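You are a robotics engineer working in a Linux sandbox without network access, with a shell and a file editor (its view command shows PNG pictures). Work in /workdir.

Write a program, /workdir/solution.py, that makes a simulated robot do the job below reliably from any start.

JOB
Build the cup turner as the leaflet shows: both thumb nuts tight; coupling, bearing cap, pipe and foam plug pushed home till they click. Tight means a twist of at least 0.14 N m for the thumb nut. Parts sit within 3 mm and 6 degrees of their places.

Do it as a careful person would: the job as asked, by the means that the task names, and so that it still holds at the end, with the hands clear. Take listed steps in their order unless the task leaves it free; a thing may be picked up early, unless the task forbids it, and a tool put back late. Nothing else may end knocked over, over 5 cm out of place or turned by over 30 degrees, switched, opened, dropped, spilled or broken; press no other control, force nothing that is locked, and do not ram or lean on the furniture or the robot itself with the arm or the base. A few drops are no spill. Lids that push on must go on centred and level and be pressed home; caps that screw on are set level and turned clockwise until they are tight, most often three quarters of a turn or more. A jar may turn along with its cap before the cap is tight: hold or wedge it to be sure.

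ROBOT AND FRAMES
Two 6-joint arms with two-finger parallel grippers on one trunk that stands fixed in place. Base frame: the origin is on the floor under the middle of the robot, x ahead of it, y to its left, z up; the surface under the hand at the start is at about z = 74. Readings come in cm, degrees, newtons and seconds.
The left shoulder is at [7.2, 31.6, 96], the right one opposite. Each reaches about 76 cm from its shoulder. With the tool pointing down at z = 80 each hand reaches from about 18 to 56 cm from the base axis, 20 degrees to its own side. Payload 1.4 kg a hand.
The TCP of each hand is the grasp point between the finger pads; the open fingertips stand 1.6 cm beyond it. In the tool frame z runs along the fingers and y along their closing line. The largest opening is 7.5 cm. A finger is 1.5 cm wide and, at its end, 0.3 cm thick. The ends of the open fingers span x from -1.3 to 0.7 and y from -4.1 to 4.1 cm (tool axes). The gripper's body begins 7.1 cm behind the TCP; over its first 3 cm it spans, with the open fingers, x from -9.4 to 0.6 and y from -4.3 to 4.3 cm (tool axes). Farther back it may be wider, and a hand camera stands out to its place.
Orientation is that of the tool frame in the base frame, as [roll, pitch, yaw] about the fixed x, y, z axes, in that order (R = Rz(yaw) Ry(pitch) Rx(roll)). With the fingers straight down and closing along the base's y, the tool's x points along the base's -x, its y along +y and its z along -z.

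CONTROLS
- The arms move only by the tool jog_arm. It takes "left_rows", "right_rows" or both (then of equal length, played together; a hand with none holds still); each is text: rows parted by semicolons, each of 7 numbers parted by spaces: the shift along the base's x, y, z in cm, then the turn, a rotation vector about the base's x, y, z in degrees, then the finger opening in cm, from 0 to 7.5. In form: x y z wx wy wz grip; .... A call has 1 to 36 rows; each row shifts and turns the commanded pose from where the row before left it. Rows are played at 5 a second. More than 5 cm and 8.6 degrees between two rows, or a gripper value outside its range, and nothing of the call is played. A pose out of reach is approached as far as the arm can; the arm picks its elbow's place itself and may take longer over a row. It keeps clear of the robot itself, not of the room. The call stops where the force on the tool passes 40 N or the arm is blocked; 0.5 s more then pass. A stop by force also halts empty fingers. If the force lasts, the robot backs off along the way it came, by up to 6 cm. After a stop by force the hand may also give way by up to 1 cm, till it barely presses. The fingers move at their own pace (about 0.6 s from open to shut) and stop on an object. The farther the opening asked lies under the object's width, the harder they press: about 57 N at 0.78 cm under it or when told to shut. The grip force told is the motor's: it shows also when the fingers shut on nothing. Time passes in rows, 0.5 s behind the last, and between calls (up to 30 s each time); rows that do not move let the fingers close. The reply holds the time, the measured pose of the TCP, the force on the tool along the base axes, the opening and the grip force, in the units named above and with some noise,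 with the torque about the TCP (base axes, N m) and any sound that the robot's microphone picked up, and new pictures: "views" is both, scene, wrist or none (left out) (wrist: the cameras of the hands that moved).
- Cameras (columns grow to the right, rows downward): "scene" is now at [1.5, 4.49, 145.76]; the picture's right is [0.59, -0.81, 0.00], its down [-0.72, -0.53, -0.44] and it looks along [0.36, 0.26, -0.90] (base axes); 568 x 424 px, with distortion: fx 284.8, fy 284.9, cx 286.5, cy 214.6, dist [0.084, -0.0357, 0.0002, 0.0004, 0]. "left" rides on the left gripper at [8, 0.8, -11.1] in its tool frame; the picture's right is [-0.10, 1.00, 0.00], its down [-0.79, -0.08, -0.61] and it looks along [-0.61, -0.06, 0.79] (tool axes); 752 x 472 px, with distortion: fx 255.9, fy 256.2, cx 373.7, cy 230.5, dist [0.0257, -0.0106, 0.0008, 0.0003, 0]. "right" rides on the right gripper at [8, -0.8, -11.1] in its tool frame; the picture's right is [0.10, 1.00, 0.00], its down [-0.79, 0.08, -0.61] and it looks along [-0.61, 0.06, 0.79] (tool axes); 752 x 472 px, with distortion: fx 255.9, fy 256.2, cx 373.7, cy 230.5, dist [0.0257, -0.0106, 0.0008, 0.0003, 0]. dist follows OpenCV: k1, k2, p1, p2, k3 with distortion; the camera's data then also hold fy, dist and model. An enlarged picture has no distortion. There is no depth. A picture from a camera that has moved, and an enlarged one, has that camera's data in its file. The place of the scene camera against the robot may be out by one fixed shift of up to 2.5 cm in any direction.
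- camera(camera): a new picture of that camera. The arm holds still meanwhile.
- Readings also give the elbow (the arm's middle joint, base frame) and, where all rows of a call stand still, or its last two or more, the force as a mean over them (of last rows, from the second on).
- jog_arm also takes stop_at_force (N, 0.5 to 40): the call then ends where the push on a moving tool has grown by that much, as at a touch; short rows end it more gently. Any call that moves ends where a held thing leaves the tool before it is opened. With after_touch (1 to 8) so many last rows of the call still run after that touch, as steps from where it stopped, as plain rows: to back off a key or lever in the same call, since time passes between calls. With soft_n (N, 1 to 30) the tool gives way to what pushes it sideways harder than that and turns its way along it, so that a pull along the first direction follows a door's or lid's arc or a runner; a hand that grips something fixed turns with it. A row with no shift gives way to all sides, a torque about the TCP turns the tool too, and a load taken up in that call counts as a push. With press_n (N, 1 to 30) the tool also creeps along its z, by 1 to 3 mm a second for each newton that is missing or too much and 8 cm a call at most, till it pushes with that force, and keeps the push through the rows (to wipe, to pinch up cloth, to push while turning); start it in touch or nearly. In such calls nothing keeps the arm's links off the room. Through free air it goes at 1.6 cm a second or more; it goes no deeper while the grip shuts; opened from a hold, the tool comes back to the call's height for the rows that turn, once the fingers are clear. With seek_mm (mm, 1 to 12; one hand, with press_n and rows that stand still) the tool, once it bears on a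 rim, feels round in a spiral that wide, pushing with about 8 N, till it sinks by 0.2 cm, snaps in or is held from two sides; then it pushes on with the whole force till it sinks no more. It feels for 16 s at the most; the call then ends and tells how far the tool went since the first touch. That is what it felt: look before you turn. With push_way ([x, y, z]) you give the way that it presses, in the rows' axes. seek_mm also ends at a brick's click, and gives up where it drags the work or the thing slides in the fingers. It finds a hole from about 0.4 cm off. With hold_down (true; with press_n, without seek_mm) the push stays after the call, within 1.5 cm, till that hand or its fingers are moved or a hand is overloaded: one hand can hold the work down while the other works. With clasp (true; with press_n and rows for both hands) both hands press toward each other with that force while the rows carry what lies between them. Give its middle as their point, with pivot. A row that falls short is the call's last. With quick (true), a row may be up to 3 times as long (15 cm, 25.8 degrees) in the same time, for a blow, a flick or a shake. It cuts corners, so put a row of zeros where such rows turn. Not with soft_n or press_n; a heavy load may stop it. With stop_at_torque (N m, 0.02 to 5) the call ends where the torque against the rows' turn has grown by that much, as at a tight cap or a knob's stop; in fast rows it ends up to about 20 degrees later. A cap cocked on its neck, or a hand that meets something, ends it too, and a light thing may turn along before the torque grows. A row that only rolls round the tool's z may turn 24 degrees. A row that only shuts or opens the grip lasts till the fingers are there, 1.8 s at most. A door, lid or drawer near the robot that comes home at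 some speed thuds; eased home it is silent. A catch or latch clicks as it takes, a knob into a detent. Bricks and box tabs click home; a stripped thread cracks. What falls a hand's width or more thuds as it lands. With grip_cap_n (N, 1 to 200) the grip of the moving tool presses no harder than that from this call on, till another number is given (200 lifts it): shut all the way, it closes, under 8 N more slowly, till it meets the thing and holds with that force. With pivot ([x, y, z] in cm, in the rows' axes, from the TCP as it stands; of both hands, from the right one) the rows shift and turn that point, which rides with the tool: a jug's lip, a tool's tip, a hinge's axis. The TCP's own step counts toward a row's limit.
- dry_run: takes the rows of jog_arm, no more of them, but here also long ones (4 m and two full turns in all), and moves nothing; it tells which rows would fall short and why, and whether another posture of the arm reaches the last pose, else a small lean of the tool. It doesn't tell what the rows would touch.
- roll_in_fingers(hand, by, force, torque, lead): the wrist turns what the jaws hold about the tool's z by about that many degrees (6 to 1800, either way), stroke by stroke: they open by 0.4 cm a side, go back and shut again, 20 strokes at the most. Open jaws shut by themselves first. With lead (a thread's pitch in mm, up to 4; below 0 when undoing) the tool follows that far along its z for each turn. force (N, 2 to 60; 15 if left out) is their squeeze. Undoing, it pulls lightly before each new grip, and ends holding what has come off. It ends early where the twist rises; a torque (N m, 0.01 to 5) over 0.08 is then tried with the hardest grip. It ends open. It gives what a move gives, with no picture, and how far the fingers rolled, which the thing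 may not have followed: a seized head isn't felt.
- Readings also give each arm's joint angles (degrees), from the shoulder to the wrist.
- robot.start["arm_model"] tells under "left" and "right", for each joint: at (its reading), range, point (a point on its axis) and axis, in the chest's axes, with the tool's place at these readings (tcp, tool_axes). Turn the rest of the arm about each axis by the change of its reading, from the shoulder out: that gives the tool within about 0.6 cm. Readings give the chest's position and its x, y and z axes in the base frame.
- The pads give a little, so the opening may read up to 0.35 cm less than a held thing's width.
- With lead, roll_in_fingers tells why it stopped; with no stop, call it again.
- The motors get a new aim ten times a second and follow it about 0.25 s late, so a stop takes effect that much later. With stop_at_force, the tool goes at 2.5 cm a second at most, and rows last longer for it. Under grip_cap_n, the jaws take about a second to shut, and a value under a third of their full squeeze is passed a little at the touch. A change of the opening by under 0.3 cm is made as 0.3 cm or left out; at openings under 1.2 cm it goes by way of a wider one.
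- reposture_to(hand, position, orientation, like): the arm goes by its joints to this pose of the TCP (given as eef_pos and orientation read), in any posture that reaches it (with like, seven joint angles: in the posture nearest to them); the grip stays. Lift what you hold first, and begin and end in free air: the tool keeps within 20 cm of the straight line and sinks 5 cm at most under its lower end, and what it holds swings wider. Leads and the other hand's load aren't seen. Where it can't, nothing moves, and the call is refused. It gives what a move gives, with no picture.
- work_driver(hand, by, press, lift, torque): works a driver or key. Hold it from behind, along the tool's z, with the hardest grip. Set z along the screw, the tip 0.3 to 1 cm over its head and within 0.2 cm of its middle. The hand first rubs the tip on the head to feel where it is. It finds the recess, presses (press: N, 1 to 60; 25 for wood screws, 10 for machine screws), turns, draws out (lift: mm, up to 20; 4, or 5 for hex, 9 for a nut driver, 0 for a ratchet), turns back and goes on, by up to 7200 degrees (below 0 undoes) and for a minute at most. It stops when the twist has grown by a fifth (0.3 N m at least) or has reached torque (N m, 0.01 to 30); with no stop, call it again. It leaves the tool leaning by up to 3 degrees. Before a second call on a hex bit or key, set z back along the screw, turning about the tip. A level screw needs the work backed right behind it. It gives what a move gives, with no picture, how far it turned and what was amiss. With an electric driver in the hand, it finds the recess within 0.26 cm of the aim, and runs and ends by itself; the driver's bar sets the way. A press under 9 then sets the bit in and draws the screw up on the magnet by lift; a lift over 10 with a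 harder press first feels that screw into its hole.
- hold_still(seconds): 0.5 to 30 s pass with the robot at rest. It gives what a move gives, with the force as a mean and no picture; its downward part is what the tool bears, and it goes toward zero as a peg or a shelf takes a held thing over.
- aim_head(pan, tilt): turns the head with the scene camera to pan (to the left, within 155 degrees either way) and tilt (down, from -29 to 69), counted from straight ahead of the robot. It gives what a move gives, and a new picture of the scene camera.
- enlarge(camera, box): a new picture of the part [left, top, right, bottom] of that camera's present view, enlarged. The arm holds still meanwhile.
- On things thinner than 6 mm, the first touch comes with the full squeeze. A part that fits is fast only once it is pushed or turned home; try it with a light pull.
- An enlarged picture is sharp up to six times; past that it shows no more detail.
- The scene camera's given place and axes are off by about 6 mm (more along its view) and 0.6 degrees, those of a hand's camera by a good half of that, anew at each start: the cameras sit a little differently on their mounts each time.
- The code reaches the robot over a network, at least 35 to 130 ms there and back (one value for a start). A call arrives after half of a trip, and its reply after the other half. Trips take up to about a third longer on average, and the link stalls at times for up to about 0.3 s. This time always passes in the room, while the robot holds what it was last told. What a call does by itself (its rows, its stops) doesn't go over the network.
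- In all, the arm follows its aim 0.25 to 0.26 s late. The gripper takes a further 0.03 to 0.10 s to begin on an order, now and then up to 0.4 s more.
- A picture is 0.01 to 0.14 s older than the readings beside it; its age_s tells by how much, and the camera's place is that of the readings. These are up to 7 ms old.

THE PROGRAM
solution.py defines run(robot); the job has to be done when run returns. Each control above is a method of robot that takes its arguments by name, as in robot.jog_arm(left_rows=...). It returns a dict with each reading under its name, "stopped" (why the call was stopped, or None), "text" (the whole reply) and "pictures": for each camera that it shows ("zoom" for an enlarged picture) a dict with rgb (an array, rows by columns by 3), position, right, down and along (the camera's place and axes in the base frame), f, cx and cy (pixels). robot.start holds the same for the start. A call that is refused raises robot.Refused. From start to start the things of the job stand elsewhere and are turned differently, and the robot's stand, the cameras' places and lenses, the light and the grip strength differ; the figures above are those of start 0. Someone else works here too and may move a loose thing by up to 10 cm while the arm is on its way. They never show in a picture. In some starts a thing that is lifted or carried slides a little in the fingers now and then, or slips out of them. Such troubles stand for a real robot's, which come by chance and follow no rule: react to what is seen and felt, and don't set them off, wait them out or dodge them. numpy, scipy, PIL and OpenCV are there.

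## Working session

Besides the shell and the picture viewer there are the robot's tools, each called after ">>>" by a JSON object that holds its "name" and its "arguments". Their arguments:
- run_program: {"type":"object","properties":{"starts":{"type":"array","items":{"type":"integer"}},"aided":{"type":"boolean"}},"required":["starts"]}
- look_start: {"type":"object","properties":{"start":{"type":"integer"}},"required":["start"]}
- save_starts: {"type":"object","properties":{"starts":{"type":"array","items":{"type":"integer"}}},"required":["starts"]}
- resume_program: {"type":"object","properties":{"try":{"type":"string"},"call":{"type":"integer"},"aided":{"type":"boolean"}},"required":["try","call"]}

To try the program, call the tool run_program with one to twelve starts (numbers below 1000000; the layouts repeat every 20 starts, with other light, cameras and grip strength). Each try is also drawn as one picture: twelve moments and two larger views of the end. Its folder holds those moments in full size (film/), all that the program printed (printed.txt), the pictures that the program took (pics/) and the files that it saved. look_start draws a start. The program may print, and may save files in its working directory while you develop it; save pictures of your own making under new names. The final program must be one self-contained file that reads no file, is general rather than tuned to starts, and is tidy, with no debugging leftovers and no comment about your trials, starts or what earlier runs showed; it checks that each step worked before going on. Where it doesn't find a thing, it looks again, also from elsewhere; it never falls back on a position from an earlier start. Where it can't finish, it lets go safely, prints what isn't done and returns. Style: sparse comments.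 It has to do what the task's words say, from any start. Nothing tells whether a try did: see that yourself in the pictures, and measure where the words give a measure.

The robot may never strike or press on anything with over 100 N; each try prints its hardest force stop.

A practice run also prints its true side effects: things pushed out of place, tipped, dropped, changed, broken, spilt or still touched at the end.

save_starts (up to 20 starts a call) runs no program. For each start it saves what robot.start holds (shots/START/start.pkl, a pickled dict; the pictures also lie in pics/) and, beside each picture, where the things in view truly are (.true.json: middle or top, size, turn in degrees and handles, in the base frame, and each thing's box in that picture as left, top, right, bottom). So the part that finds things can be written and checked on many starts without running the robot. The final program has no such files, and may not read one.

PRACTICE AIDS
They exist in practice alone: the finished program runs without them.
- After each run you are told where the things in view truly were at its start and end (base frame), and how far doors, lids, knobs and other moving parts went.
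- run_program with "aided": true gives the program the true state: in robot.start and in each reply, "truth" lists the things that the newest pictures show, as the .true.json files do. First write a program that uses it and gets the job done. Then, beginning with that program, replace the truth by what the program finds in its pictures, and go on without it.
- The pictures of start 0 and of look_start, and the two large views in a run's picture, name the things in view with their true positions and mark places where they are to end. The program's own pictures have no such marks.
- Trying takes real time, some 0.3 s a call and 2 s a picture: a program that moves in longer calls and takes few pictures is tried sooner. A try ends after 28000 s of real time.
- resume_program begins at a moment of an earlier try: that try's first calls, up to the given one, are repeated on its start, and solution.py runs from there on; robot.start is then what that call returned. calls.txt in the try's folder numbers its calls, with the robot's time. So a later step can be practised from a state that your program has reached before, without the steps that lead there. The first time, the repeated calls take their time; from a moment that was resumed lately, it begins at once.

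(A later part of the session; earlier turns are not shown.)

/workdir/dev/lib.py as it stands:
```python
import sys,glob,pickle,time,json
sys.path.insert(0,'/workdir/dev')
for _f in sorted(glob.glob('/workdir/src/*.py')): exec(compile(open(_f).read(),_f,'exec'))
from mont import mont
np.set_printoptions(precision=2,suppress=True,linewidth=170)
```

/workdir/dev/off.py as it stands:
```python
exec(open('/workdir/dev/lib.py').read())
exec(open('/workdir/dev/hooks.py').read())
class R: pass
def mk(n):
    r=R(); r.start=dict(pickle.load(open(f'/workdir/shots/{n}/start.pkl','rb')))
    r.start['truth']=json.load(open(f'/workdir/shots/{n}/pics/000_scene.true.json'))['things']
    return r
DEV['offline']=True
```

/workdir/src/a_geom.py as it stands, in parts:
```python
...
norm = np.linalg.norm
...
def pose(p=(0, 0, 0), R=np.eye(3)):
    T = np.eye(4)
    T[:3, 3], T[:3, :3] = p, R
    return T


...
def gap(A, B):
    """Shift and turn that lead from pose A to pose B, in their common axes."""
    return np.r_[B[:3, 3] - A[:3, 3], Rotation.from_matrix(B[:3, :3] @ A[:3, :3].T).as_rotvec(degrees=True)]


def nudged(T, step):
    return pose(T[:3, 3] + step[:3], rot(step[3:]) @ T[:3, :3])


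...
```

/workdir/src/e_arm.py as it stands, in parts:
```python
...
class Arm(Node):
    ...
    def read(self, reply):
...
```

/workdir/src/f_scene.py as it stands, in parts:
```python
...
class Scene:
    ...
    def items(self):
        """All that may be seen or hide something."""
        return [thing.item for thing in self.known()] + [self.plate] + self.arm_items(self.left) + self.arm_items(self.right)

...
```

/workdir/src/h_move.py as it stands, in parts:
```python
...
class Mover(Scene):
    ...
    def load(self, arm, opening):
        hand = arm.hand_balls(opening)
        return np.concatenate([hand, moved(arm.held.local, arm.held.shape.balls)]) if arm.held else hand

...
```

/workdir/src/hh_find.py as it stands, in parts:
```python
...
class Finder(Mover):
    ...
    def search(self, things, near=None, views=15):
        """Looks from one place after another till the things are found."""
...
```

```bash
cd /workdir; cat > dev/sec.sh <<'E'
#!/bin/bash
# usage: sec.sh run from to [width] ; log lines between two call numbers, without picture lines unless P=1
awk -v A=$2 -v B=$3 -v W=${4:-170} -v P=${P:-0} '/^\[[0-9]+ /{ n=substr($1,2)+0; if (n>=A && n<=B && $0 !~ /CHECKPOINT (inspect|holes)|refit|solution.py|\] stroke|\] back|\] tighten/ && (P || $0 !~ / pic[0-9]+ /)) print substr($0,1,W) }' /workdir/runs/$1/log.txt | sed 's/; the commanded pose is now the measured one//; s/  */ /g'
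E
chmod +x dev/sec.sh; for r in 26 20 25 29; do echo == $r; a=$(grep 'CHECKPOINT coupling' runs/042_start$r/log.txt | head -1 | tr -d '[' | cut -d' ' -f1); dev/sec.sh 042_start$r $((a+10)) $((a+42)) 150; done
```

```text
== 26
[413 930s] gripped coupling 2.70 2.54 [ 0.15 -0.18 0.38 -0.56 -0.37 0. ]
[414 932s] lifted [ 2.2 -3.5 -1. ] [-0.13 0.19 0.41 0.46 0.42 -0.01]
[415 934s] ways coupling target (1 0) ((5.69 left False))
[418 946s] hold [ 0.05 -0.01 0. -0.09 -0.08 -0.45] 0.00
[423 960s] try 0 [0. 0. 0.] 1.58
[424 963s] fed 0.38 [-2. -3.1 -0.8] [0.38 0.03 0.15]
[424 963s] touch 5.11 [ 0.03 0.42 -0.91] [-0.1 -0.9 -0.42]
[429 978s] press 5 0.77 [ 0.05 -0. 0.16] [ 1.3 -2. 0.7] ([-0.7 -0.2 12.6] [-0.05 0.04 0.19 -0.58 0.19 0.44])
[430 979s] press 5 1.07 [ 0.04 -0. 0.18] [-0.1 -5.3 1. ] ([-2.8 -1.4 12.9] [-0.07 -0.02 0.12 -0.69 0.12 0.5 ])
[431 981s] press 7 1.24 [ 0.04 -0. 0.2 ] [ 1.1 -5.8 1.1] ([-0.6 0.9 13.2] [-0.15 0.06 0.15 -0.71 0.03 0.56])
[432 982s] press 9 1.45 [ 0.06 -0.01 0.23] [-1.5 -7.2 2.1] ([-2.1 -1.9 16.7] [-0.07 -0.01 0.11 -1.08 0.2 0.6 ])
[433 984s] press 11 1.65 [ 0.07 -0.01 0.25] [ 0.1 -8.8 2.7] ([-0.7 -1.7 18.4] [-0.19 -0.08 0.03 -1.09 0.11 0.67])
[434 986s] press 13 1.77 [ 0.06 -0.01 0.29] [ 0.5 -10.5 5.3] ([ 0.1 -2.4 20.3] [-0.18 -0.16 -0.01 -1.27 0.24 0.61])
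[435 987s] press 15 1.91 [ 0.07 -0.01 0.31] [ -0.6 -13.2 5.1] ([-0.5 -0.5 22.5] [-0.3 -0.34 -0.23 -1.73 0.43 0.54])
[436 989s] press 17 2.08 [ 0.1 -0.01 0.31] [ -2. -15.6 6.4] ([-0.6 0. 25.8] [-0.31 -0.42 -0.31 -1.83 0.45 0.54])
[437 990s] press 19 2.25 [ 0.11 -0.01 0.34] [ -1.4 -17.7 8.9] ([-1. 0.3 26.5] [-0.48 -0.56 -0.78 -2.36 0.84 0.66])
[438 992s] jog_arm stopped in row 3 (right hand): the arm was blocked (hand on something outside)
[438 992s] press 21 0.93 [-0.22 0.03 0.33] [-0.5 -1.9 1.2] ([-0.6 -0.1 3.7] [-0.03 0.43 0.33 0.13 -0.39 0.67])
[439 994s] jog_arm stopped in row 7 (right hand): the arm was blocked (hand on something outside)
[439 994s] press 23 0.84 [-0.47 0.06 0.37] [ 0.1 -0.6 -0.9] ([-1.2 -0.5 1.8] [-0.14 0.48 0.31 -0.13 -0.14 0.45])
[440 995s] jog_arm stopped in row 7 (right hand): the arm was blocked (hand on something outside)
[440 995s] press 25 0.99 [-0.61 0.07 0.43] [-0.5 -1.6 -0.8] ([-0.5 0.1 2.6] [-0.12 0.52 0.33 -0.32 -0.1 0.55])
[441 997s] jog_arm stopped in row 7 (right hand): the arm was blocked (hand on something outside)
[442 997s] again False (MU motor bar n1 n2)
[442 997s] hold [-0.01 0. -0.01 -0.01 -0.04 -0.01] 0.00
[443 997s] again False (B2 pipe MU n1 n2)
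[444 997s] again False (MU motor bar n2)
[445 1017s] press 3 0.88 [0.13 0.07 0.52] [-0.9 -3. 6.4] ([-0.7 -2.6 13.5] [ 0.03 0.19 0.09 -0.12 -0.13 0.16])
== 20
[357 805s] gripped coupling 2.70 2.57 [ 0.01 -0.04 0.11 0. 0.08 0.03]
[358 806s] lifted [0.1 0.4 0.5] [ 0.02 -0.1 1.07 -0.1 -0.08 -0.18]
[359 808s] ways coupling target (1 0) ((5.09 left False))
[361 817s] hold [-0.02 0.01 0.01 -0.01 -0.15 0.09] 0.00
[365 826s] try 0 [0. 0. 0.] 1.52
[366 828s] fed 0.35 [ 0.6 -2.2 0.9] [0.35 0.07 0.22]
[366 828s] touch 6.75 [-0.03 0.34 -0.94] [-0.01 -0.94 -0.34]
[371 846s] press 5 0.89 [ 0.1 -0. 0.27] [ 1.3 -4.4 2.3] ([-1.1 -2.3 7.9] [-0.04 -0.01 0.05 -0.19 -0. 0.43])
[372 847s] press 7 1.14 [ 0.09 -0. 0.29] [ 0.1 -7.9 4.4] ([-0.2 -1. 11.8] [-0.07 -0.04 0.01 -0.28 -0. 0.53])
[373 849s] press 9 1.40 [ 0.11 -0. 0.31] [ 0.7 -7.4 2.7] ([-0.9 -0.2 14.6] [-0.07 -0.11 -0.06 -0.38 0.09 0.47])
[374 850s] press 11 1.62 [ 0.13 -0. 0.38] [-0.6 -9.5 5. ] ([ 1.2 1.5 17.4] [-0.12 -0.08 -0.12 -0.48 0.08 0.57])
[375 852s] press 13 1.78 [ 0.15 -0. 0.38] [ -0.8 -14.4 8.8] ([-0.7 -0.9 19.6] [-0.21 -0.16 -0.21 -0.68 0.27 0.64])
[376 854s] press 15 1.94 [ 0.18 -0. 0.43] [ -0.1 -15.3 10.9] ([-0.1 -1.2 21.9] [-0.23 -0.21 -0.28 -0.78 0.36 0.58])
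[377 856s] press 17 2.10 [ 0.21 -0. 0.42] [ -1.1 -18.7 11.7] ([ 1. 2.3 23.6] [-0.31 -0.31 -0.45 -1.08 0.54 0.64])
[378 858s] jog_arm stopped in row 5 (right hand): the arm was blocked (hand on something outside)
[378 858s] press 19 0.89 [-0.07 0. 0.34] [-0.6 0.1 -1.4] ([1.4 3. 2. ] [-0.03 0.25 0.26 0.51 -0.26 0.52])
[379 860s] jog_arm stopped in row 7 (right hand): the arm was blocked (hand on something outside)
[379 860s] press 21 0.97 [-0.11 0. 0.32] [-0.6 -2. -1.2] ([-1.3 -2. 2.7] [-0.1 0.33 0.21 0.1 -0.09 0.49])
[380 862s] jog_arm stopped in row 7 (right hand): the arm was blocked (hand on something outside)
[380 862s] press 23 0.98 [-0.09 0. 0.22] [ 0.3 -2. 0.2] ([-2.2 -4. 0.3] [-0.13 0.35 0.19 -0.1 -0.19 0.57])
[381 863s] jog_arm stopped in row 6 (right hand): the arm was blocked (hand on something outside)
[381 863s] press 25 0.78 [-0.1 0. 0.15] [ 0.2 -1.5 3.7] ([-2.9 -4. 0.3] [-0.15 0.37 0.18 -0. -0.19 0.56])
[382 865s] jog_arm stopped in row 6 (right hand): the arm was blocked (hand on something outside)
[382 865s] press 27 0.70 [-0.15 0. -0.17] [ 0.4 -3.5 0.2] ([-3.7 -6.4 0.8] [-0.14 0.36 0.17 -0.3 -0.1 0.6 ])
[383 865s] again False (MU motor bar n1 n2)
[383 865s] hold [-0.02 -0. -0.03 0. 0.29 0.02] 0.00
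[384 865s] again False (coup)
[385 874s] press 3 1.40 [0.02 0. 0.12] [ 0.4 -6.2 3.5] ([ 3.4 3.7 14.7] [-0.16 0.27 0.02 0.11 -0.09 0.6 ])
[386 876s] press 5 1.60 [0.02 0. 0.21] [-1.4 -9.1 6.5] ([ 2. 2.8 14. ] [-0.17 0.28 0.01 0.1 0. 0.53])
[387 877s] press 7 1.71 [0.04 0. 0.22] [ 0.1 -10.9 7.8] ([-2.7 -3.9 15.3] [-0.28 0.22 -0.12 -0.5 0.27 0.54])
[388 879s] press 9 1.89 [0.05 0. 0.19] [ -1.1 -14.3 9. ] ([-0.4 0.5 18.4] [-0.24 0.23 -0.17 -0.5 0.27 0.54])
[389 880s] press 11 2.04 [0.1 0. 0.21] [ -1.3 -14.9 8.7] ([-0.1 -1.9 20.6] [-0.25 0.14 -0.21 -0.9 0.36 0.58])
== 25
[355 826s] gripped coupling 2.70 2.58 [ 0.05 0.14 -0.15 0.07 -0.08 -0.13]
[356 828s] lifted [-0.1 -1.7 -1.6] [-0.08 0.13 0.81 0.45 0.35 0.11]
[357 830s] ways coupling target (1 0) ()
[357 830s] ways coupling outlet (1 0) ((7.85 left False))
[359 838s] hold [-0.01 -0.01 -0.02 -0.1 0.02 -0.32] 0.00
[365 847s] ways coupling target (10 4) ((6.97 left False))
[374 863s] gripped coupling 2.70 2.58 [ 0.11 0.05 0.05 -0.21 -0.31 0.17]
[375 865s] lifted [-0.3 0.7 0.3] [-0.15 0.02 0.82 0.26 0.24 -0.01]
[376 867s] ways coupling target (1 0) ((5.58 left False))
[378 872s] hold [-0.03 -0. 0.05 -0.05 -0.14 -0.09] 0.00
[383 887s] try 0 [0. 0. 0.] 1.53
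[384 890s] fed 0.37 [ 0.3 -2.2 -0.4] [0.37 0.09 0.1 ]
[384 890s] touch 4.44 [-0.01 0.34 -0.94] [-0.02 -0.94 -0.34]
== 29
[469 1168s] lifted [-2.9 3.6 -0.3] [-0.19 0.11 0.79 0.4 0.41 0. ]
[470 1170s] ways coupling target (1 0) ((4.95 left False))
[472 1179s] hold [ 0.05 0. -0.15 0.01 -0.12 0.21] 0.00
[477 1190s] try 0 [0. 0. 0.] 1.56
[478 1193s] fed 0.35 [-0.9 -2.5 0.2] [ 0.35 -0. 0.21]
[478 1193s] touch 6.14 [-0.13 0.56 -0.82] [ 0.16 -0.8 -0.58]
[481 1203s] again False (foam)
[483 1208s] press 5 0.77 [0.11 0.02 0.23] [ 2.5 -4.1 1.7] ([ 0.5 0.6 10.9] [ 0.11 0.18 0.19 0.05 -0.11 -0.25])
[484 1210s] press 7 1.00 [0.07 0.01 0.27] [ 1.6 -5. 2. ] ([ 3.1 2.7 14.8] [ 0.05 0.19 0.17 -0.15 -0.14 -0.26])
[485 1212s] press 9 1.24 [0.02 0. 0.29] [ 1.6 -7. 3.2] ([ 2.6 0.8 17.1] [ 0.05 0.13 0.07 -0.15 -0.15 -0.26])
[486 1213s] press 9 1.57 [0.03 0. 0.33] [ 1.2 -9.3 4.5] ([ 0.6 -0.8 17.9] [-0.07 0.04 0.01 -0.38 0.06 -0.39])
[487 1215s] press 11 1.62 [0.07 0.01 0.33] [ 3.4 -11.6 5.2] ([ 1.4 -0.5 18.3] [ 0.05 -0.03 0. -0.38 0.06 -0.49])
[488 1216s] press 13 1.79 [-0. -0. 0.34] [ 0.8 -13.2 4.6] ([-0.6 -1. 20.4] [-0.15 -0.08 -0.12 -0.72 0.24 -0.43])
[489 1219s] jog_arm stopped in row 5 (right hand): the arm was blocked (hand on something outside)
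[489 1219s] press 15 0.86 [0.11 0.02 0.27] [-1. -1.1 -1.4] ([2.5 3.6 1.3] [ 0.17 0.74 0.41 1.73 0.14 -0.25])
[490 1220s] jog_arm stopped in row 6 (right hand): the arm was blocked (hand on something outside)
[490 1220s] press 17 0.88 [0.07 0.01 0.2 ] [ 0.1 -2. -1.9] ([-0.5 1.3 2. ] [ 0.16 0.78 0.39 1.88 0.42 -0.46])
[491 1222s] jog_arm stopped in row 7 (right hand): the arm was blocked (hand on something outside)
[491 1222s] press 19 0.90 [0.08 0.02 0.21] [-0.9 0. -2.1] ([-1.4 -1.1 1.2] [ 0.05 0.89 0.37 1.3 0.3 -0.28])
[492 1224s] jog_arm stopped in row 6 (right hand): the arm was blocked (hand on something outside)
[492 1224s] press 21 0.93 [0.1 0.02 0.2 ] [-0.1 -1.6 -0.2] ([-2.9 -3.1 1.4] [ 0.11 1.01 0.52 1.17 -0.06 -0.12])
[493 1226s] jog_arm stopped in row 6 (right hand): the arm was blocked (hand on something outside)
[493 1226s] press 23 0.95 [0.12 0.02 0.21] [ 1.2 -1.2 -1.5] ([-2.1 -1.5 0.3] [ 0.1 0.9 0.53 0.66 -0.09 -0.08])
[494 1228s] jog_arm stopped in row 6 (right hand): the arm was blocked (hand on something outside)
[494 1228s] press 25 0.98 [0.12 0.02 0.19] [-3. -1.8 1.4] ([-2.4 -4.1 -0.3] [ 0.27 0.69 0.47 0.37 -0.06 -0.63])
[495 1229s] jog_arm stopped in row 6 (right hand): the arm was blocked (hand on something outside)
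[495 1229s] press 27 0.84 [0.14 0.03 0.17] [ 0.7 -1. 1.4] ([-3.8 -4.2 2.5] [ 0.18 0.39 0.37 -0.2 0.24 -0.55])
[496 1229s] again False (MU motor bar n1 n2)
[496 1229s] hold [ 0. -0. 0. -0. 0.21 -0.01] 0.00
[499 1238s] press 3 0.86 [-0.04 -0. 0.15] [ 0.2 -5.6 1.8] ([ 3.7 3.5 12.8] [ 0.26 0.1 0.19 -0.84 -0.56 -1.04])
[500 1239s] press 5 1.03 [-0.02 0. 0.2 ] [ 0.5 -7.2 4.4] ([ 2. 2.1 12.9] [ 0.22 0.1 0.18 -0.74 -0.54 -1.13])
[501 1241s] press 7 1.18 [0.05 0.02 0.22] [ 1.4 -9.7 6.9] ([ 1. 1.3 15.8] [ 0.17 0.04 0.09 -1.28 -0.3 -1.42])
```

```bash
cd /workdir; export OMP_NUM_THREADS=1 OPENBLAS_NUM_THREADS=1; cat > dev/blk.py <<'E'
exec(open('/workdir/dev/off.py').read())
import re
def rp(r,s): return pose(r[s+'_eef_pos'],Rotation.from_euler('xyz',r[s+'_orientation'],degrees=True).as_matrix())
def cmds(run):
    L=pickle.load(open(f'/workdir/runs/{run}/log.pkl','rb')); st=pickle.load(open(f'/workdir/runs/{run}/start.pkl','rb'))
    C={s:rp(st,s) for s in ('left','right')}; prev=st
    for i,(n,k,r) in enumerate(L):
        if n!='jog_arm': continue
        m=re.search(r'row (\d+)',r['stopped'] or ''); info={}
        for s in C:
            if s+'_rows' in k:
                rows=[list(map(float,x.split())) for x in k[s+'_rows'].split(';')]
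                for x in rows[:int(m[1]) if m else None]: C[s]=nudged(C[s],np.array(x[:6]))
                g=gap(rp(prev if m else r,s),C[s]); info[s]=(norm(g[:3]),norm(g[3:]),len(rows),(prev if m else r)[s+'_ft_force'])
                if m: C[s]=rp(r,s)
        yield i+1,r['stopped'],info,r,k
        prev=r
if __name__=='__main__':
  for run in sys.argv[1:]:
    last=None; top=(0,)
    for i,stop,info,r,k in cmds(run):
        if stop and 'torque' not in stop and not (last and last[1]):
            s='left' if 'left' in stop else 'right'
            print(run,i,stop[8:70],'| now %.1f %.0f n%d'%info[s][:3],info[s][3],'| before','%.1f %.0f'%last[2][s][:2] if s in last[2] else '')
        if not stop:
            top=max([top]+[(round(v[0],1),round(v[1]),i,s,v[3]) for s,v in info.items()])
        last=(i,stop,info)
    print('  max free',top)
E
python dev/blk.py 041_start16 042_start{36,31,26,20,22,25,28,29} | cut -c1-170 | awk '{c[$1]++; if (c[$1]<7 || $1=="max") print}'
```

```text
041_start16 383 in row 5 (right hand): the arm was blocked; the commanded pose | now 8.8 17 n5 [0.2, -8.9, 0.8] | before 7.1 14
041_start16 479 in row 3 (right hand): the arm was blocked; the commanded pose | now 15.7 27 n5 [-3.1, -4.1, 25.0] | before 13.9 24
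041_start16 512 in row 5 (right hand): the arm was blocked (hand on something  | now 14.7 27 n5 [0.6, 1.4, 25.2] | before 13.6 25
  max free (np.float64(13.9), 24, 478, 'right', [-3.1, -4.1, 25.0])
042_start36 38 in row 4 (left hand): the held thing left the tool; the comman | now 10.9 11 n25 [0.1, -0.7, -1.7] | before 1.4 2
042_start36 348 in row 5 (left hand): the held thing left the tool; the comman | now 1.3 0 n5 [-1.2, -0.3, -0.2] | before 0.1 0
042_start36 466 in row 5 (right hand): the arm was blocked; the commanded pose | now 8.7 18 n5 [-3.2, -13.0, -0.8] | before 7.0 15
  max free (np.float64(7.0), 15, 465, 'right', [-3.2, -13.0, -0.8])
042_start31 380 in row 5 (right hand): the arm was blocked; the commanded pose | now 11.8 25 n5 [2.7, -10.3, 0.1] | before 10.4 22
  max free (np.float64(16.0), 30, 610, 'right', [-1.0, -1.2, 25.1])
042_start26 438 in row 3 (right hand): the arm was blocked (hand on something  | now 16.1 26 n5 [-1.0, 0.3, 26.5] | before 14.1 23
042_start26 454 in row 3 (right hand): the arm was blocked (hand on something  | now 15.3 25 n5 [-0.5, 0.9, 27.8] | before 13.4 21
  max free (np.float64(14.1), 23, 437, 'right', [-1.0, 0.3, 26.5])
042_start20 378 in row 5 (right hand): the arm was blocked (hand on something  | now 14.7 22 n5 [1.0, 2.3, 23.6] | before 13.3 20
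042_start20 403 in row 5 (right hand): the arm was blocked (hand on something  | now 13.8 20 n5 [1.3, 1.6, 25.4] | before 12.4 18
  max free (np.float64(13.3), 20, 377, 'right', [1.0, 2.3, 23.6])
042_start22 242 in row 2 (left hand): the force on the tool passed its limit a | now 3.9 7 n10 [-7.6, 1.1, 30.6] | before 3.4 4
042_start22 433 in row 5 (right hand): the arm was blocked; the commanded pose | now 9.3 19 n5 [-3.2, -13.9, 0.0] | before 7.9 17
042_start22 537 in row 2 (right hand): the arm was blocked (hand on something  | now 12.7 22 n5 [-2.6, -2.2, 25.7] | before 12.5 21
042_start22 552 in row 5 (right hand): the arm was blocked (hand on something  | now 11.2 19 n5 [-3.2, -0.1, 27.3] | before 10.2 17
042_start22 554 in row 3 (right hand): the arm was blocked (hand on something  | now 12.7 20 n5 [-1.3, 2.0, 28.6] | before 11.0 19
042_start22 571 in row 5 (right hand): the arm was blocked (hand on something  | now 10.9 17 n5 [-1.3, -1.2, 27.4] | before 9.9 15
  max free (np.float64(12.5), 21, 536, 'right', [-2.6, -2.2, 25.7])
042_start25 601 in row 6 (left hand): the force on the tool passed its limit a | now 13.9 26 n17 [-14.7, 12.9, 24.4] | before 10.1 20
  max free (np.float64(13.2), 22, 585, 'right', [2.7, 3.7, 27.1])
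042_start28 417 in row 2 (right hand): the force on the tool passed its limit  | now 16.9 36 n5 [-5.5, -28.0, 6.4] | before 15.0 32
042_start28 512 in row 5 (right hand): the arm was blocked (hand on something  | now 15.7 22 n5 [-1.1, 0.4, 27.4] | before 14.5 20
042_start28 527 in row 1 (right hand): the arm was blocked (hand on something  | now 14.3 22 n5 [-3.2, -3.8, 25.9] | before 12.5 20
042_start28 529 in row 3 (right hand): the arm was blocked (hand on something  | now 14.8 22 n5 [-0.7, 0.3, 28.0] | before 12.9 21
042_start28 547 in row 3 (right hand): the arm was blocked (hand on something  | now 14.4 22 n5 [-3.2, -3.8, 26.4] | before 12.5 19
  max free (np.float64(15.0), 32, 416, 'right', [-5.5, -28.0, 6.4])
042_start29 184 in row 5 (left hand): the held thing left the tool; the comman | now 4.3 2 n5 [0.3, -0.6, -0.1] | before 0.9 1
042_start29 489 in row 5 (right hand): the arm was blocked (hand on something  | now 14.4 23 n5 [-0.6, -1.0, 20.4] | before 12.9 21
042_start29 505 in row 5 (right hand): the arm was blocked (hand on something  | now 14.4 22 n5 [2.7, 2.8, 23.9] | before 12.8 19
042_start29 522 in row 5 (right hand): the arm was blocked (hand on something  | now 14.2 21 n5 [-0.8, -1.5, 23.9] | before 12.6 18
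042_start29 554 in row 5 (right hand): the arm was blocked (hand on something  | now 14.0 21 n5 [-3.2, -2.2, 24.0] | before 12.4 18
042_start29 570 in row 5 (right hand): the arm was blocked (hand on something  | now 14.2 21 n5 [1.8, 1.5, 24.9] | before 12.6 19
  max free (np.float64(12.9), 21, 488, 'right', [-0.6, -1.0, 20.4])
```

```bash
cd /workdir; export OMP_NUM_THREADS=1 OPENBLAS_NUM_THREADS=1; cat > /tmp/a.py <<'E'
__name__='x'
exec(open('/workdir/dev/blk.py').read())
rows=[]
for run in ['041_start16','041_start11']+[f'042_start{n}' for n in (36,31,22,28)]:
    last=None
    for i,stop,info,r,k in cmds(run):
        if 'right' in info and last and 'right' in last[2] and not last[1] and info['right'][0]>6.5 and 'outside' not in (stop or '') and 'force' not in (stop or '') and 'held' not in (stop or ''):
            mv=norm(gap(rp(last[3],'right'),rp(r,'right'))[:3])
            rows.append((run[-2:],i,'STOP' if stop else '', round(info['right'][0],1), round(info['right'][1]), round(info['right'][0]-last[2]['right'][0],1), round(mv,2), round(norm(info['right'][3])), len(info), round(r['t']-last[3]['t'],1)))
        last=(i,stop,info,r)
print(' | '.join(' '.join(map(str,x)) for x in rows))
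E
python /tmp/a.py; dev/sec.sh 042_start31 492 640 120 | awk 'NR<42 || /TROUBLE|try|fed|heard|sits|stopped/'
```

```text
16 382  7.1 14 1.6 0.2 9 2 1.6 | 16 383 STOP 8.8 17 1.7 0.69 9 2 2.0 | 16 470  6.7 12 1.1 0.13 13 1 1.6 | 16 471  7.7 14 1.1 0.07 14 1 1.5 | 16 472  8.7 16 1.0 0.19 14 1 1.6 | 16 473  9.8 18 1.1 0.04 18 1 1.5 | 16 474  10.6 19 0.8 0.25 20 1 1.6 | 16 475  11.8 21 1.2 0.13 22 1 1.5 | 16 476  12.9 23 1.1 0.16 23 1 1.6 | 16 477  13.5 24 0.6 0.48 25 1 1.6 | 16 478  13.9 24 0.3 0.17 26 1 1.7 | 16 479 STOP 15.7 27 1.8 1.6 26 1 1.1 | 16 488  6.7 12 1.2 0.05 13 1 1.6 | 16 489  8.0 15 1.2 0.28 15 1 1.5 | 16 490  9.1 17 1.1 0.17 18 1 1.6 | 16 491  10.2 18 1.1 0.17 21 1 1.5 | 16 492  11.4 21 1.2 0.05 22 1 1.6 | 16 493  12.5 23 1.1 0.05 25 1 1.5 | 16 494  13.2 24 0.7 0.54 25 1 1.6 | 16 495  9.7 17 -3.5 0.88 21 1 1.1 | 16 504  7.1 13 1.2 0.19 14 1 1.5 | 16 505  8.1 15 1.1 0.22 14 1 1.6 | 16 506  9.3 17 1.2 0.09 17 1 1.5 | 16 507  10.4 19 1.1 0.09 19 1 1.6 | 16 508  11.3 21 0.9 0.25 20 1 1.6 | 16 509  12.5 23 1.2 0.11 24 1 1.5 | 16 510  13.4 25 0.8 0.35 25 1 1.6 | 16 511  13.6 25 0.2 0.1 25 1 1.5 | 11 459  6.9 13 1.5 0.13 12 2 1.6 | 11 460  8.3 15 1.4 0.17 8 2 1.6 | 11 461  9.8 18 1.5 0.09 11 2 1.6 | 11 462  11.0 21 1.2 0.35 18 2 1.5 | 11 463  7.4 14 -3.5 0.2 6 2 1.4 | 36 465  7.0 15 1.5 0.2 13 2 1.7 | 36 466 STOP 8.7 18 1.7 0.46 13 2 2.1 | 31 376  6.5 13 1.3 0.15 13 2 1.6 | 31 377  7.8 16 1.3 0.2 7 2 1.6 | 31 378  9.2 19 1.4 0.09 10 2 1.5 | 31 379  10.4 22 1.2 0.21 11 2 1.6 | 31 380 STOP 11.8 25 1.4 0.43 11 2 2.0 | 31 484  6.8 13 1.0 0.09 12 1 1.6 | 31 485  7.7 15 0.9 0.04 17 1 1.6 | 31 486  8.5 16 0.8 0.23 17 1 1.6 | 31 487  9.5 17 0.9 0.11 19 1 1.5 | 31 488  10.1 19 0.6 0.25 22 1 1.6 | 31 489  11.0 21 0.9 0.09 23 1 0.8 | 31 490  11.9 22 0.9 0.01 22 1 0.7 | 31 491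  12.7 24 0.8 0.0 24 1 0.8 | 31 492  9.5 18 -3.2 0.48 17 1 1.3 | 31 505  7.3 14 0.9 0.18 11 1 1.6 | 31 506  8.2 15 0.9 0.03 12 1 1.5 | 31 507  9.0 17 0.8 0.2 14 1 1.6 | 31 508  9.8 18 0.8 0.06 16 1 1.6 | 31 509  10.5 19 0.7 0.17 21 1 1.7 | 31 510  11.4 20 1.0 0.11 22 1 0.8 | 31 511  12.2 22 0.8 0.02 22 1 0.8 | 31 512  13.0 24 0.8 0.01 22 1 0.7 | 31 513  9.4 18 -3.6 0.12 16 1 1.2 | 31 526  7.0 14 0.8 0.05 9 1 1.5 | 31 527  7.8 15 0.8 0.06 13 1 1.6 | 31 528  8.6 17 0.8 0.07 13 1 1.6 | 31 529  9.5 18 0.8 0.09 15 1 1.5 | 31 530  10.3 19 0.8 0.03 16 1 1.6 | 31 531  11.1 21 0.8 0.04 19 1 1.6 | 31 532  11.8 21 0.7 0.07 23 1 1.5 | 31 533  12.7 23 0.9 0.04 23 1 1.7 | 31 534  13.2 23 0.5 0.26 26 1 1.6 | 31 535  9.9 18 -3.3 0.37 18 1 1.3 | 31 557  6.7 14 0.9 0.05 9 1 1.6 | 31 558  7.6 16 0.9 0.12 9 1 1.6 | 31 559  8.6 18 1.0 0.04 13 1 1.6 | 31 560  9.4 19 0.8 0.08 12 1 1.6 | 31 561  10.3 21 0.9 0.1 16 1 1.5 | 31 562  11.2 22 0.9 0.07 18 1 1.6 | 31 563  12.0 24 0.8 0.08 20 1 1.6 | 31 564  12.9 25 0.9 0.05 21 1 1.5 | 31 565  13.5 26 0.7 0.16 23 1 1.6 | 31 566  14.4 28 0.8 0.09 24 1 0.8 | 31 567  15.2 29 0.9 0.01 23 1 0.7 | 31 568  12.1 24 -3.1 0.44 17 1 1.2 | 31 569  7.7 17 -4.4 0.16 9 1 1.1 | 31 576  6.6 15 1.0 0.1 4 1 1.5 | 31 577  7.4 16 0.8 0.21 8 1 1.6 | 31 578  8.3 18 0.9 0.09 9 1 1.6 | 31 579  9.1 19 0.8 0.13 11 1 1.5 | 31 580  9.9 20 0.8 0.08 12 1 1.6 | 31 581  10.8 21 0.8 0.03 17 1 1.6 | 31 582  11.5 22 0.8 0.08 18 1 1.5 | 31 583  12.4 24 0.9 0.08 19 1 1.6 | 31 584  13.2 25 0.8 0.05 21 1 1.6 | 31 585  13.8 26 0.6 0.24 24 1 0.7 | 31 586  14.8 28 0.9 0.02 24 1 0.8 | 31 587  15.5 29 0.8 0.0 23 1 0.8 | 31 588  12.1 25 -3.4 0.24 17 1 1.1 | 31 589  7.7 17 -4.4 0.39 4 1 1.3 | 31 599  7.0 16 0.6 0.8 2 1 1.6 | 31 600  8.0 18 1.0 0.17 5 1 1.6 | 31 601  8.9 19 0.9 0.05 8 1 1.5 | 31 602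  9.8 21 0.9 0.13 9 1 1.6 | 31 603  10.6 22 0.8 0.05 11 1 1.6 | 31 604  11.4 24 0.8 0.12 12 1 1.5 | 31 605  12.3 25 0.9 0.01 16 1 1.6 | 31 606  13.1 26 0.8 0.05 19 1 1.5 | 31 607  13.8 27 0.8 0.18 19 1 1.6 | 31 608  14.6 29 0.8 0.14 20 1 1.6 | 31 609  15.3 30 0.6 0.17 23 1 1.5 | 31 610  16.0 30 0.7 0.35 25 1 1.6 | 31 611  12.6 25 -3.4 0.32 15 1 1.2 | 31 612  8.1 17 -4.5 0.61 6 1 1.3 | 31 629  7.5 17 1.7 0.33 3 1 2.2 | 31 631  7.5 17 1.8 0.27 3 1 2.1 | 31 633  6.6 16 0.9 1.09 6 1 2.1 | 31 634  7.1 17 0.6 0.35 3 1 1.6 | 31 635  8.1 18 1.0 0.07 5 1 1.6 | 31 636  9.0 20 1.0 0.06 6 1 1.5 | 31 637  9.9 22 0.9 0.06 9 1 1.6 | 31 638  10.8 23 0.9 0.02 11 1 1.6 | 31 639  11.7 24 0.8 0.11 12 1 1.5 | 31 640  12.5 26 0.9 0.11 13 1 1.6 | 31 641  13.5 27 0.9 0.11 17 1 1.5 | 31 642  14.2 29 0.7 0.14 18 1 1.6 | 31 643  12.0 25 -2.2 0.1 12 1 1.2 | 31 644  8.9 19 -3.1 0.21 9 1 1.1 | 31 654  6.8 15 -0.1 4.0 2 1 2.1 | 31 664  6.6 15 1.6 18.24 1 1 3.1 | 31 707  6.6 15 0.7 3.44 2 1 2.1 | 31 709  6.6 15 -0.0 1.2 1 1 1.6 | 22 431  6.5 13 1.4 0.18 6 2 1.6 | 22 432  7.9 17 1.4 0.13 14 2 1.6 | 22 433 STOP 9.3 19 1.4 0.74 14 2 2.2 | 22 435  6.7 15 -2.5 0.07 16 2 1.4 | 22 529  7.1 13 1.0 0.19 13 1 1.6 | 22 530  7.9 14 0.9 0.17 14 1 1.6 | 22 531  9.0 16 1.1 0.11 19 1 1.5 | 22 532  9.9 18 0.9 0.12 20 1 1.6 | 22 533  10.6 19 0.7 0.24 22 1 1.6 | 22 534  11.6 20 1.0 0.08 25 1 1.6 | 22 535  12.2 22 0.6 0.41 26 1 1.5 | 22 536  12.5 21 0.2 0.12 26 1 1.6 | 22 546  6.6 11 0.9 0.13 18 1 1.6 | 22 547  7.5 12 0.9 0.15 22 1 1.6 | 22 548  8.5 14 1.0 0.16 25 1 1.5 | 22 549  9.4 16 0.9 0.09 25 1 1.6 | 22 550  10.1 17 0.7 0.3 27 1 1.6 | 22 551  10.2 17 0.0 0.2 27 1 1.6 | 22 566  7.2 12 0.8 0.19 21 1 1.6 | 22 567  8.1 13 0.9 0.12 23 1 1.5 | 22 568  9.1 15 0.9 0.05 24 1 1.6 | 22 569  9.8 16 0.7 0.3 27 1 1.6 | 22 570  9.9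 15 0.1 0.18 27 1 1.6 | 22 598  6.6 11 0.9 0.11 18 1 1.6 | 22 599  7.6 13 1.0 0.06 20 1 1.5 | 22 600  8.5 14 0.8 0.1 20 1 1.6 | 22 601  9.2 16 0.7 0.23 24 1 1.6 | 22 602  10.0 17 0.8 0.24 25 1 1.6 | 22 603  10.8 18 0.8 0.31 27 1 1.5 | 22 604  10.9 18 0.2 0.07 29 1 1.6 | 22 615  7.3 12 0.8 0.15 19 1 1.6 | 22 616  8.2 13 0.9 0.13 21 1 1.6 | 22 617  9.0 15 0.8 0.22 23 1 1.6 | 22 618  9.8 16 0.8 0.27 26 1 1.5 | 22 619  10.7 17 0.9 0.3 29 1 1.6 | 22 635  7.0 11 0.9 0.13 20 1 1.6 | 22 636  7.8 12 0.8 0.21 23 1 1.6 | 22 637  8.7 14 0.9 0.08 25 1 1.5 | 22 638  9.6 15 0.9 0.08 27 1 1.6 | 22 639  10.0 16 0.4 0.56 27 1 1.6 | 22 673  7.2 12 0.8 0.11 19 1 1.6 | 22 674  8.0 13 0.8 0.1 21 1 1.6 | 22 675  8.7 14 0.7 0.23 23 1 1.5 | 22 676  9.7 16 1.0 0.06 25 1 1.6 | 22 677  10.1 17 0.4 0.52 27 1 1.6 | 22 678  10.5 16 0.4 0.11 28 1 1.6 | 22 679  7.6 11 -2.9 0.66 23 1 1.1 | 22 693  7.0 12 0.9 0.08 18 1 1.6 | 22 694  7.7 13 0.7 0.22 22 1 1.5 | 22 695  8.6 14 0.9 0.07 24 1 1.6 | 22 696  9.4 15 0.7 0.15 25 1 1.8 | 22 697  10.1 16 0.7 0.33 29 1 1.6 | 22 698  10.2 16 0.1 0.12 28 1 1.5 | 22 709  6.8 11 0.8 0.14 20 1 1.6 | 22 710  7.7 12 0.9 0.09 22 1 1.5 | 22 711  8.4 14 0.8 0.14 23 1 1.6 | 22 712  9.3 15 0.8 0.1 24 1 1.6 | 22 713  10.0 16 0.8 0.19 27 1 1.5 | 22 742  6.9 11 0.8 0.08 20 1 1.6 | 22 743  7.6 12 0.7 0.2 23 1 1.6 | 22 744  8.5 13 0.9 0.04 25 1 1.5 | 22 745  9.3 15 0.8 0.07 28 1 1.6 | 22 746  9.8 15 0.5 0.41 29 1 1.6 | 22 747  10.0 15 0.2 0.1 28 1 1.5 | 22 748  7.3 10 -2.7 0.68 23 1 1.2 | 22 764  6.7 10 0.9 0.12 20 1 1.5 | 22 765  7.5 12 0.8 0.09 21 1 1.6 | 22 766  8.1 12 0.6 0.22 23 1 1.6 | 22 767  9.0 14 0.9 0.11 25 1 1.5 | 22 768  9.5 14 0.5 0.41 27 1 1.6 | 22 769  9.8 14 0.3 0.13 28 1 1.6 | 22 781  7.1 10 0.8 0.16 22 1 1.6 | 22 782  7.7 11 0.6 0.23 25 1 1.8 | 22 783  8.6 13 0.9 0.12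 27 1 1.6 | 22 784  9.1 13 0.5 0.34 26 1 1.6 | 22 785  9.3 13 0.2 0.19 27 1 1.7 | 28 411  7.9 16 1.5 0.13 16 2 1.6 | 28 412  9.4 19 1.5 0.06 18 2 1.6 | 28 413  10.7 22 1.4 0.14 17 2 1.8 | 28 414  12.2 25 1.4 0.06 19 2 1.7 | 28 415  13.6 28 1.4 0.11 24 2 1.6 | 28 416  15.0 32 1.4 0.12 29 2 1.6 | 28 504  7.0 8 1.1 0.11 11 1 1.6 | 28 505  8.2 10 1.2 0.1 13 1 1.6 | 28 506  9.2 12 1.0 0.14 15 1 1.6 | 28 507  10.3 14 1.1 0.07 19 1 1.6 | 28 508  11.4 15 1.1 0.1 20 1 1.7 | 28 509  12.3 17 1.0 0.22 22 1 1.5 | 28 510  13.6 18 1.2 0.16 25 1 1.8 | 28 511  14.5 20 1.0 0.13 27 1 1.6 | 28 521  7.6 12 1.1 0.07 17 1 1.6 | 28 522  8.7 14 1.1 0.05 18 1 1.7 | 28 523  9.8 16 1.0 0.11 21 1 1.6 | 28 524  10.8 17 1.0 0.15 23 1 1.6 | 28 525  11.9 19 1.1 0.07 27 1 1.6 | 28 526  12.5 20 0.6 0.56 26 1 1.6 | 28 540  7.4 12 1.1 0.09 17 1 1.6 | 28 541  8.5 13 1.1 0.05 18 1 1.6 | 28 542  9.5 15 1.0 0.17 20 1 1.6 | 28 543  10.7 17 1.2 0.04 22 1 1.6 | 28 544  11.6 18 0.9 0.16 26 1 1.7 | 28 545  12.3 20 0.8 0.42 26 1 1.6 | 28 546  12.5 19 0.2 0.2 27 1 1.6
[495 1129s] again False (PU bush)
[495 1129s] hold [-0.01 0. -0. -0.07 -0.29 0.01] 0.00
[498 1138s] press 5 -0.24 [ 0.14 -0.04 -0. ] [-0.9 -0.3 0.2] None
[499 1139s] press 7 -0.23 [ 0.07 -0.07 0. ] [0.1 1.4 1.6] None
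[500 1141s] press 9 -0.17 [ 0.08 -0.28 0.01] [-0.2 3.5 3.4] None
[501 1142s] press 9 0.67 [-0.06 -0.46 0.03] [-0.4 0.9 5.2] None
[502 1144s] press 11 0.70 [-0.11 -0.18 0.01] [0.1 0.2 6.2] None
[503 1146s] press 13 0.73 [-0.21 -0.08 0.01] [1.6 3.7 8.2] None
[504 1147s] press 15 0.79 [-0.21 -0.19 0.02] [-0.6 -0.9 9.1] None
[505 1149s] press 17 0.83 [-0.09 -0.32 0.02] [-1.4 -2.5 11.1] None
[506 1150s] press 19 0.86 [-0.08 -0.33 0.02] [-2.6 -2.7 11.3] None
[507 1152s] press 21 0.91 [-0.15 -0.52 0.03] [-2.4 -2.9 13.2] None
[508 1154s] press 23 0.96 [-0.12 -0.59 0.04] [-2.2 -3.4 15.8] None
[509 1155s] press 25 1.09 [-0.13 -0.7 0.04] [ 0.8 3.9 20.2] None
[510 1156s] jog_arm right hand out of reach, approached as far as the arm can: row 1 (row 1: the arm would meet the 
[510 1156s] press 27 1.09 [-0.16 -0.62 0.04] [-3.1 -2.9 21.6] None
[511 1157s] jog_arm right hand out of reach, approached as far as the arm can: row 1 (row 1: the arm would meet the 
[511 1157s] press 29 1.10 [-0.15 -0.61 0.04] [-2.8 -2.1 21.9] None
[512 1158s] jog_arm right hand out of reach, approached as far as the arm can: row 1 (row 1: the arm would meet the 
[512 1158s] press 31 1.10 [-0.15 -0.62 0.04] [-2.5 -1.6 22.2] None
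[516 1161s] hold [-0.02 -0. -0.02 -0.02 -0.58 0.03] 0.00
[518 1161s] again False (PU bush)
[519 1168s] press 5 -1.19 [ 0.36 0.68 -0.06] [ 1.2 3.1 -0.6] None
[520 1170s] press 7 -1.40 [-0.04 -0.3 0.02] [1.2 1.9 0. ] None
[521 1172s] press 9 -1.23 [-0.23 -0.48 0.04] [0.5 1.9 0.5] None
[522 1173s] press 9 -0.26 [-0.32 -0.42 0.04] [1.1 1.9 1.7] None
[523 1175s] press 11 -0.17 [-0.21 -0.25 0.02] [1.7 4.4 4.8] None
[524 1176s] press 13 -0.11 [-0.21 -0.37 0.03] [-2.2 -4. 5.2] None
[525 1178s] press 15 -0.09 [-0.2 -0.33 0.03] [-1.7 -3.5 5.5] None
[526 1180s] press 17 -0.04 [-0.22 -0.36 0.03] [-3. -1.9 8. ] None
[527 1181s] press 19 -0.01 [-0.26 -0.38 0.04] [-0.3 2.8 13. ] None
[528 1183s] press 21 0.05 [-0.28 -0.35 0.03] [-1.7 0.6 13.1] None
[529 1184s] press 23 0.10 [-0.29 -0.44 0.04] [-3.4 -3.5 13.7] None
[530 1186s] press 25 0.14 [-0.25 -0.45 0.04] [-3.9 -3.7 14.8] None
[531 1187s] press 27 0.16 [-0.25 -0.48 0.04] [-4.8 -2.6 17.8] None
[532 1189s] press 29 0.25 [-0.27 -0.52 0.05] [-3. 2.2 22.4] None
[533 1191s] press 31 0.24 [-0.24 -0.51 0.05] [-5. -2.1 22.5] None
[534 1192s] press 33 0.43 [-0.26 -0.74 0.06] [-3.6 2. 25.9] None
[537 1196s] TROUBLE the bearing cap does not click
[539 1199s] ways bearing cap target (0 1) ((4.10 right False))
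[543 1210s] again False (PU bush)
[553 1240s] try 0 [0. 0. 0.] 1.53
[554 1243s] fed 0.15 [0.3 2.1 1.8] [ 0.09 -0.06 0.15]
[613 1335s] TROUBLE the bearing cap does not click
[628 1375s] try 0 [0. 0. 0.] 1.16
[629 1377s] fed 0.96 [-1.4 -1.7 1.2] [-0. 0.21 0.96]
[630 1379s] try 1 [-0.04 0.04 -0. ] 1.19
[631 1381s] fed 0.95 [-0.5 -0.3 3.2] [-0.02 0.25 0.95]
[632 1383s] try 2 [ 0.01 -0.08 0. ] 1.21
[633 1385s] fed 0.20 [-2. -5.3 -0.4] [ 0.49 -0.24 0.2 ]
```

```bash
cd /workdir; ls; wc -l src/*.py; ls dev; ls -d runs/* tries/* 2>/dev/null | tail -12
```

```text
dev
pics
runs
shots
solution.py
src
start0
   103 src/a_geom.py
   164 src/b_mesh.py
   192 src/c_parts.py
   329 src/d_vision.py
   199 src/e_arm.py
   220 src/f_scene.py
   135 src/h_move.py
   358 src/hh_find.py
   117 src/i_plan.py
   419 src/j_hand.py
   106 src/k_nut.py
   120 src/l_push.py
   195 src/m_job.py
  2657 total
blk.py
build.py
col.py
d0.py
d1.py
d2.py
d3.py
dims0.py
draw.py
dry.py
e1.py
e2.py
e3.py
e4.py
ed.py
fr.py
fr2.py
fr3.py
hooks.py
lg.sh
lib.py
mont.py
off.py
old_geom.py
old_mesh.py
old_vision.py
p1.py
plot.py
rect.py
replay.py
sec.sh
sp.py
sv.py
t1.py
t2.py
t3.py
t4.py
t5.py
t6.py
t7.py
t8.py
ts.py
vb.py
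x_common.py
runs/040_start16
runs/041_start11
runs/041_start16
runs/041_start6
runs/042_start20
runs/042_start22
runs/042_start25
runs/042_start26
runs/042_start28
runs/042_start29
runs/042_start31
runs/042_start36
```

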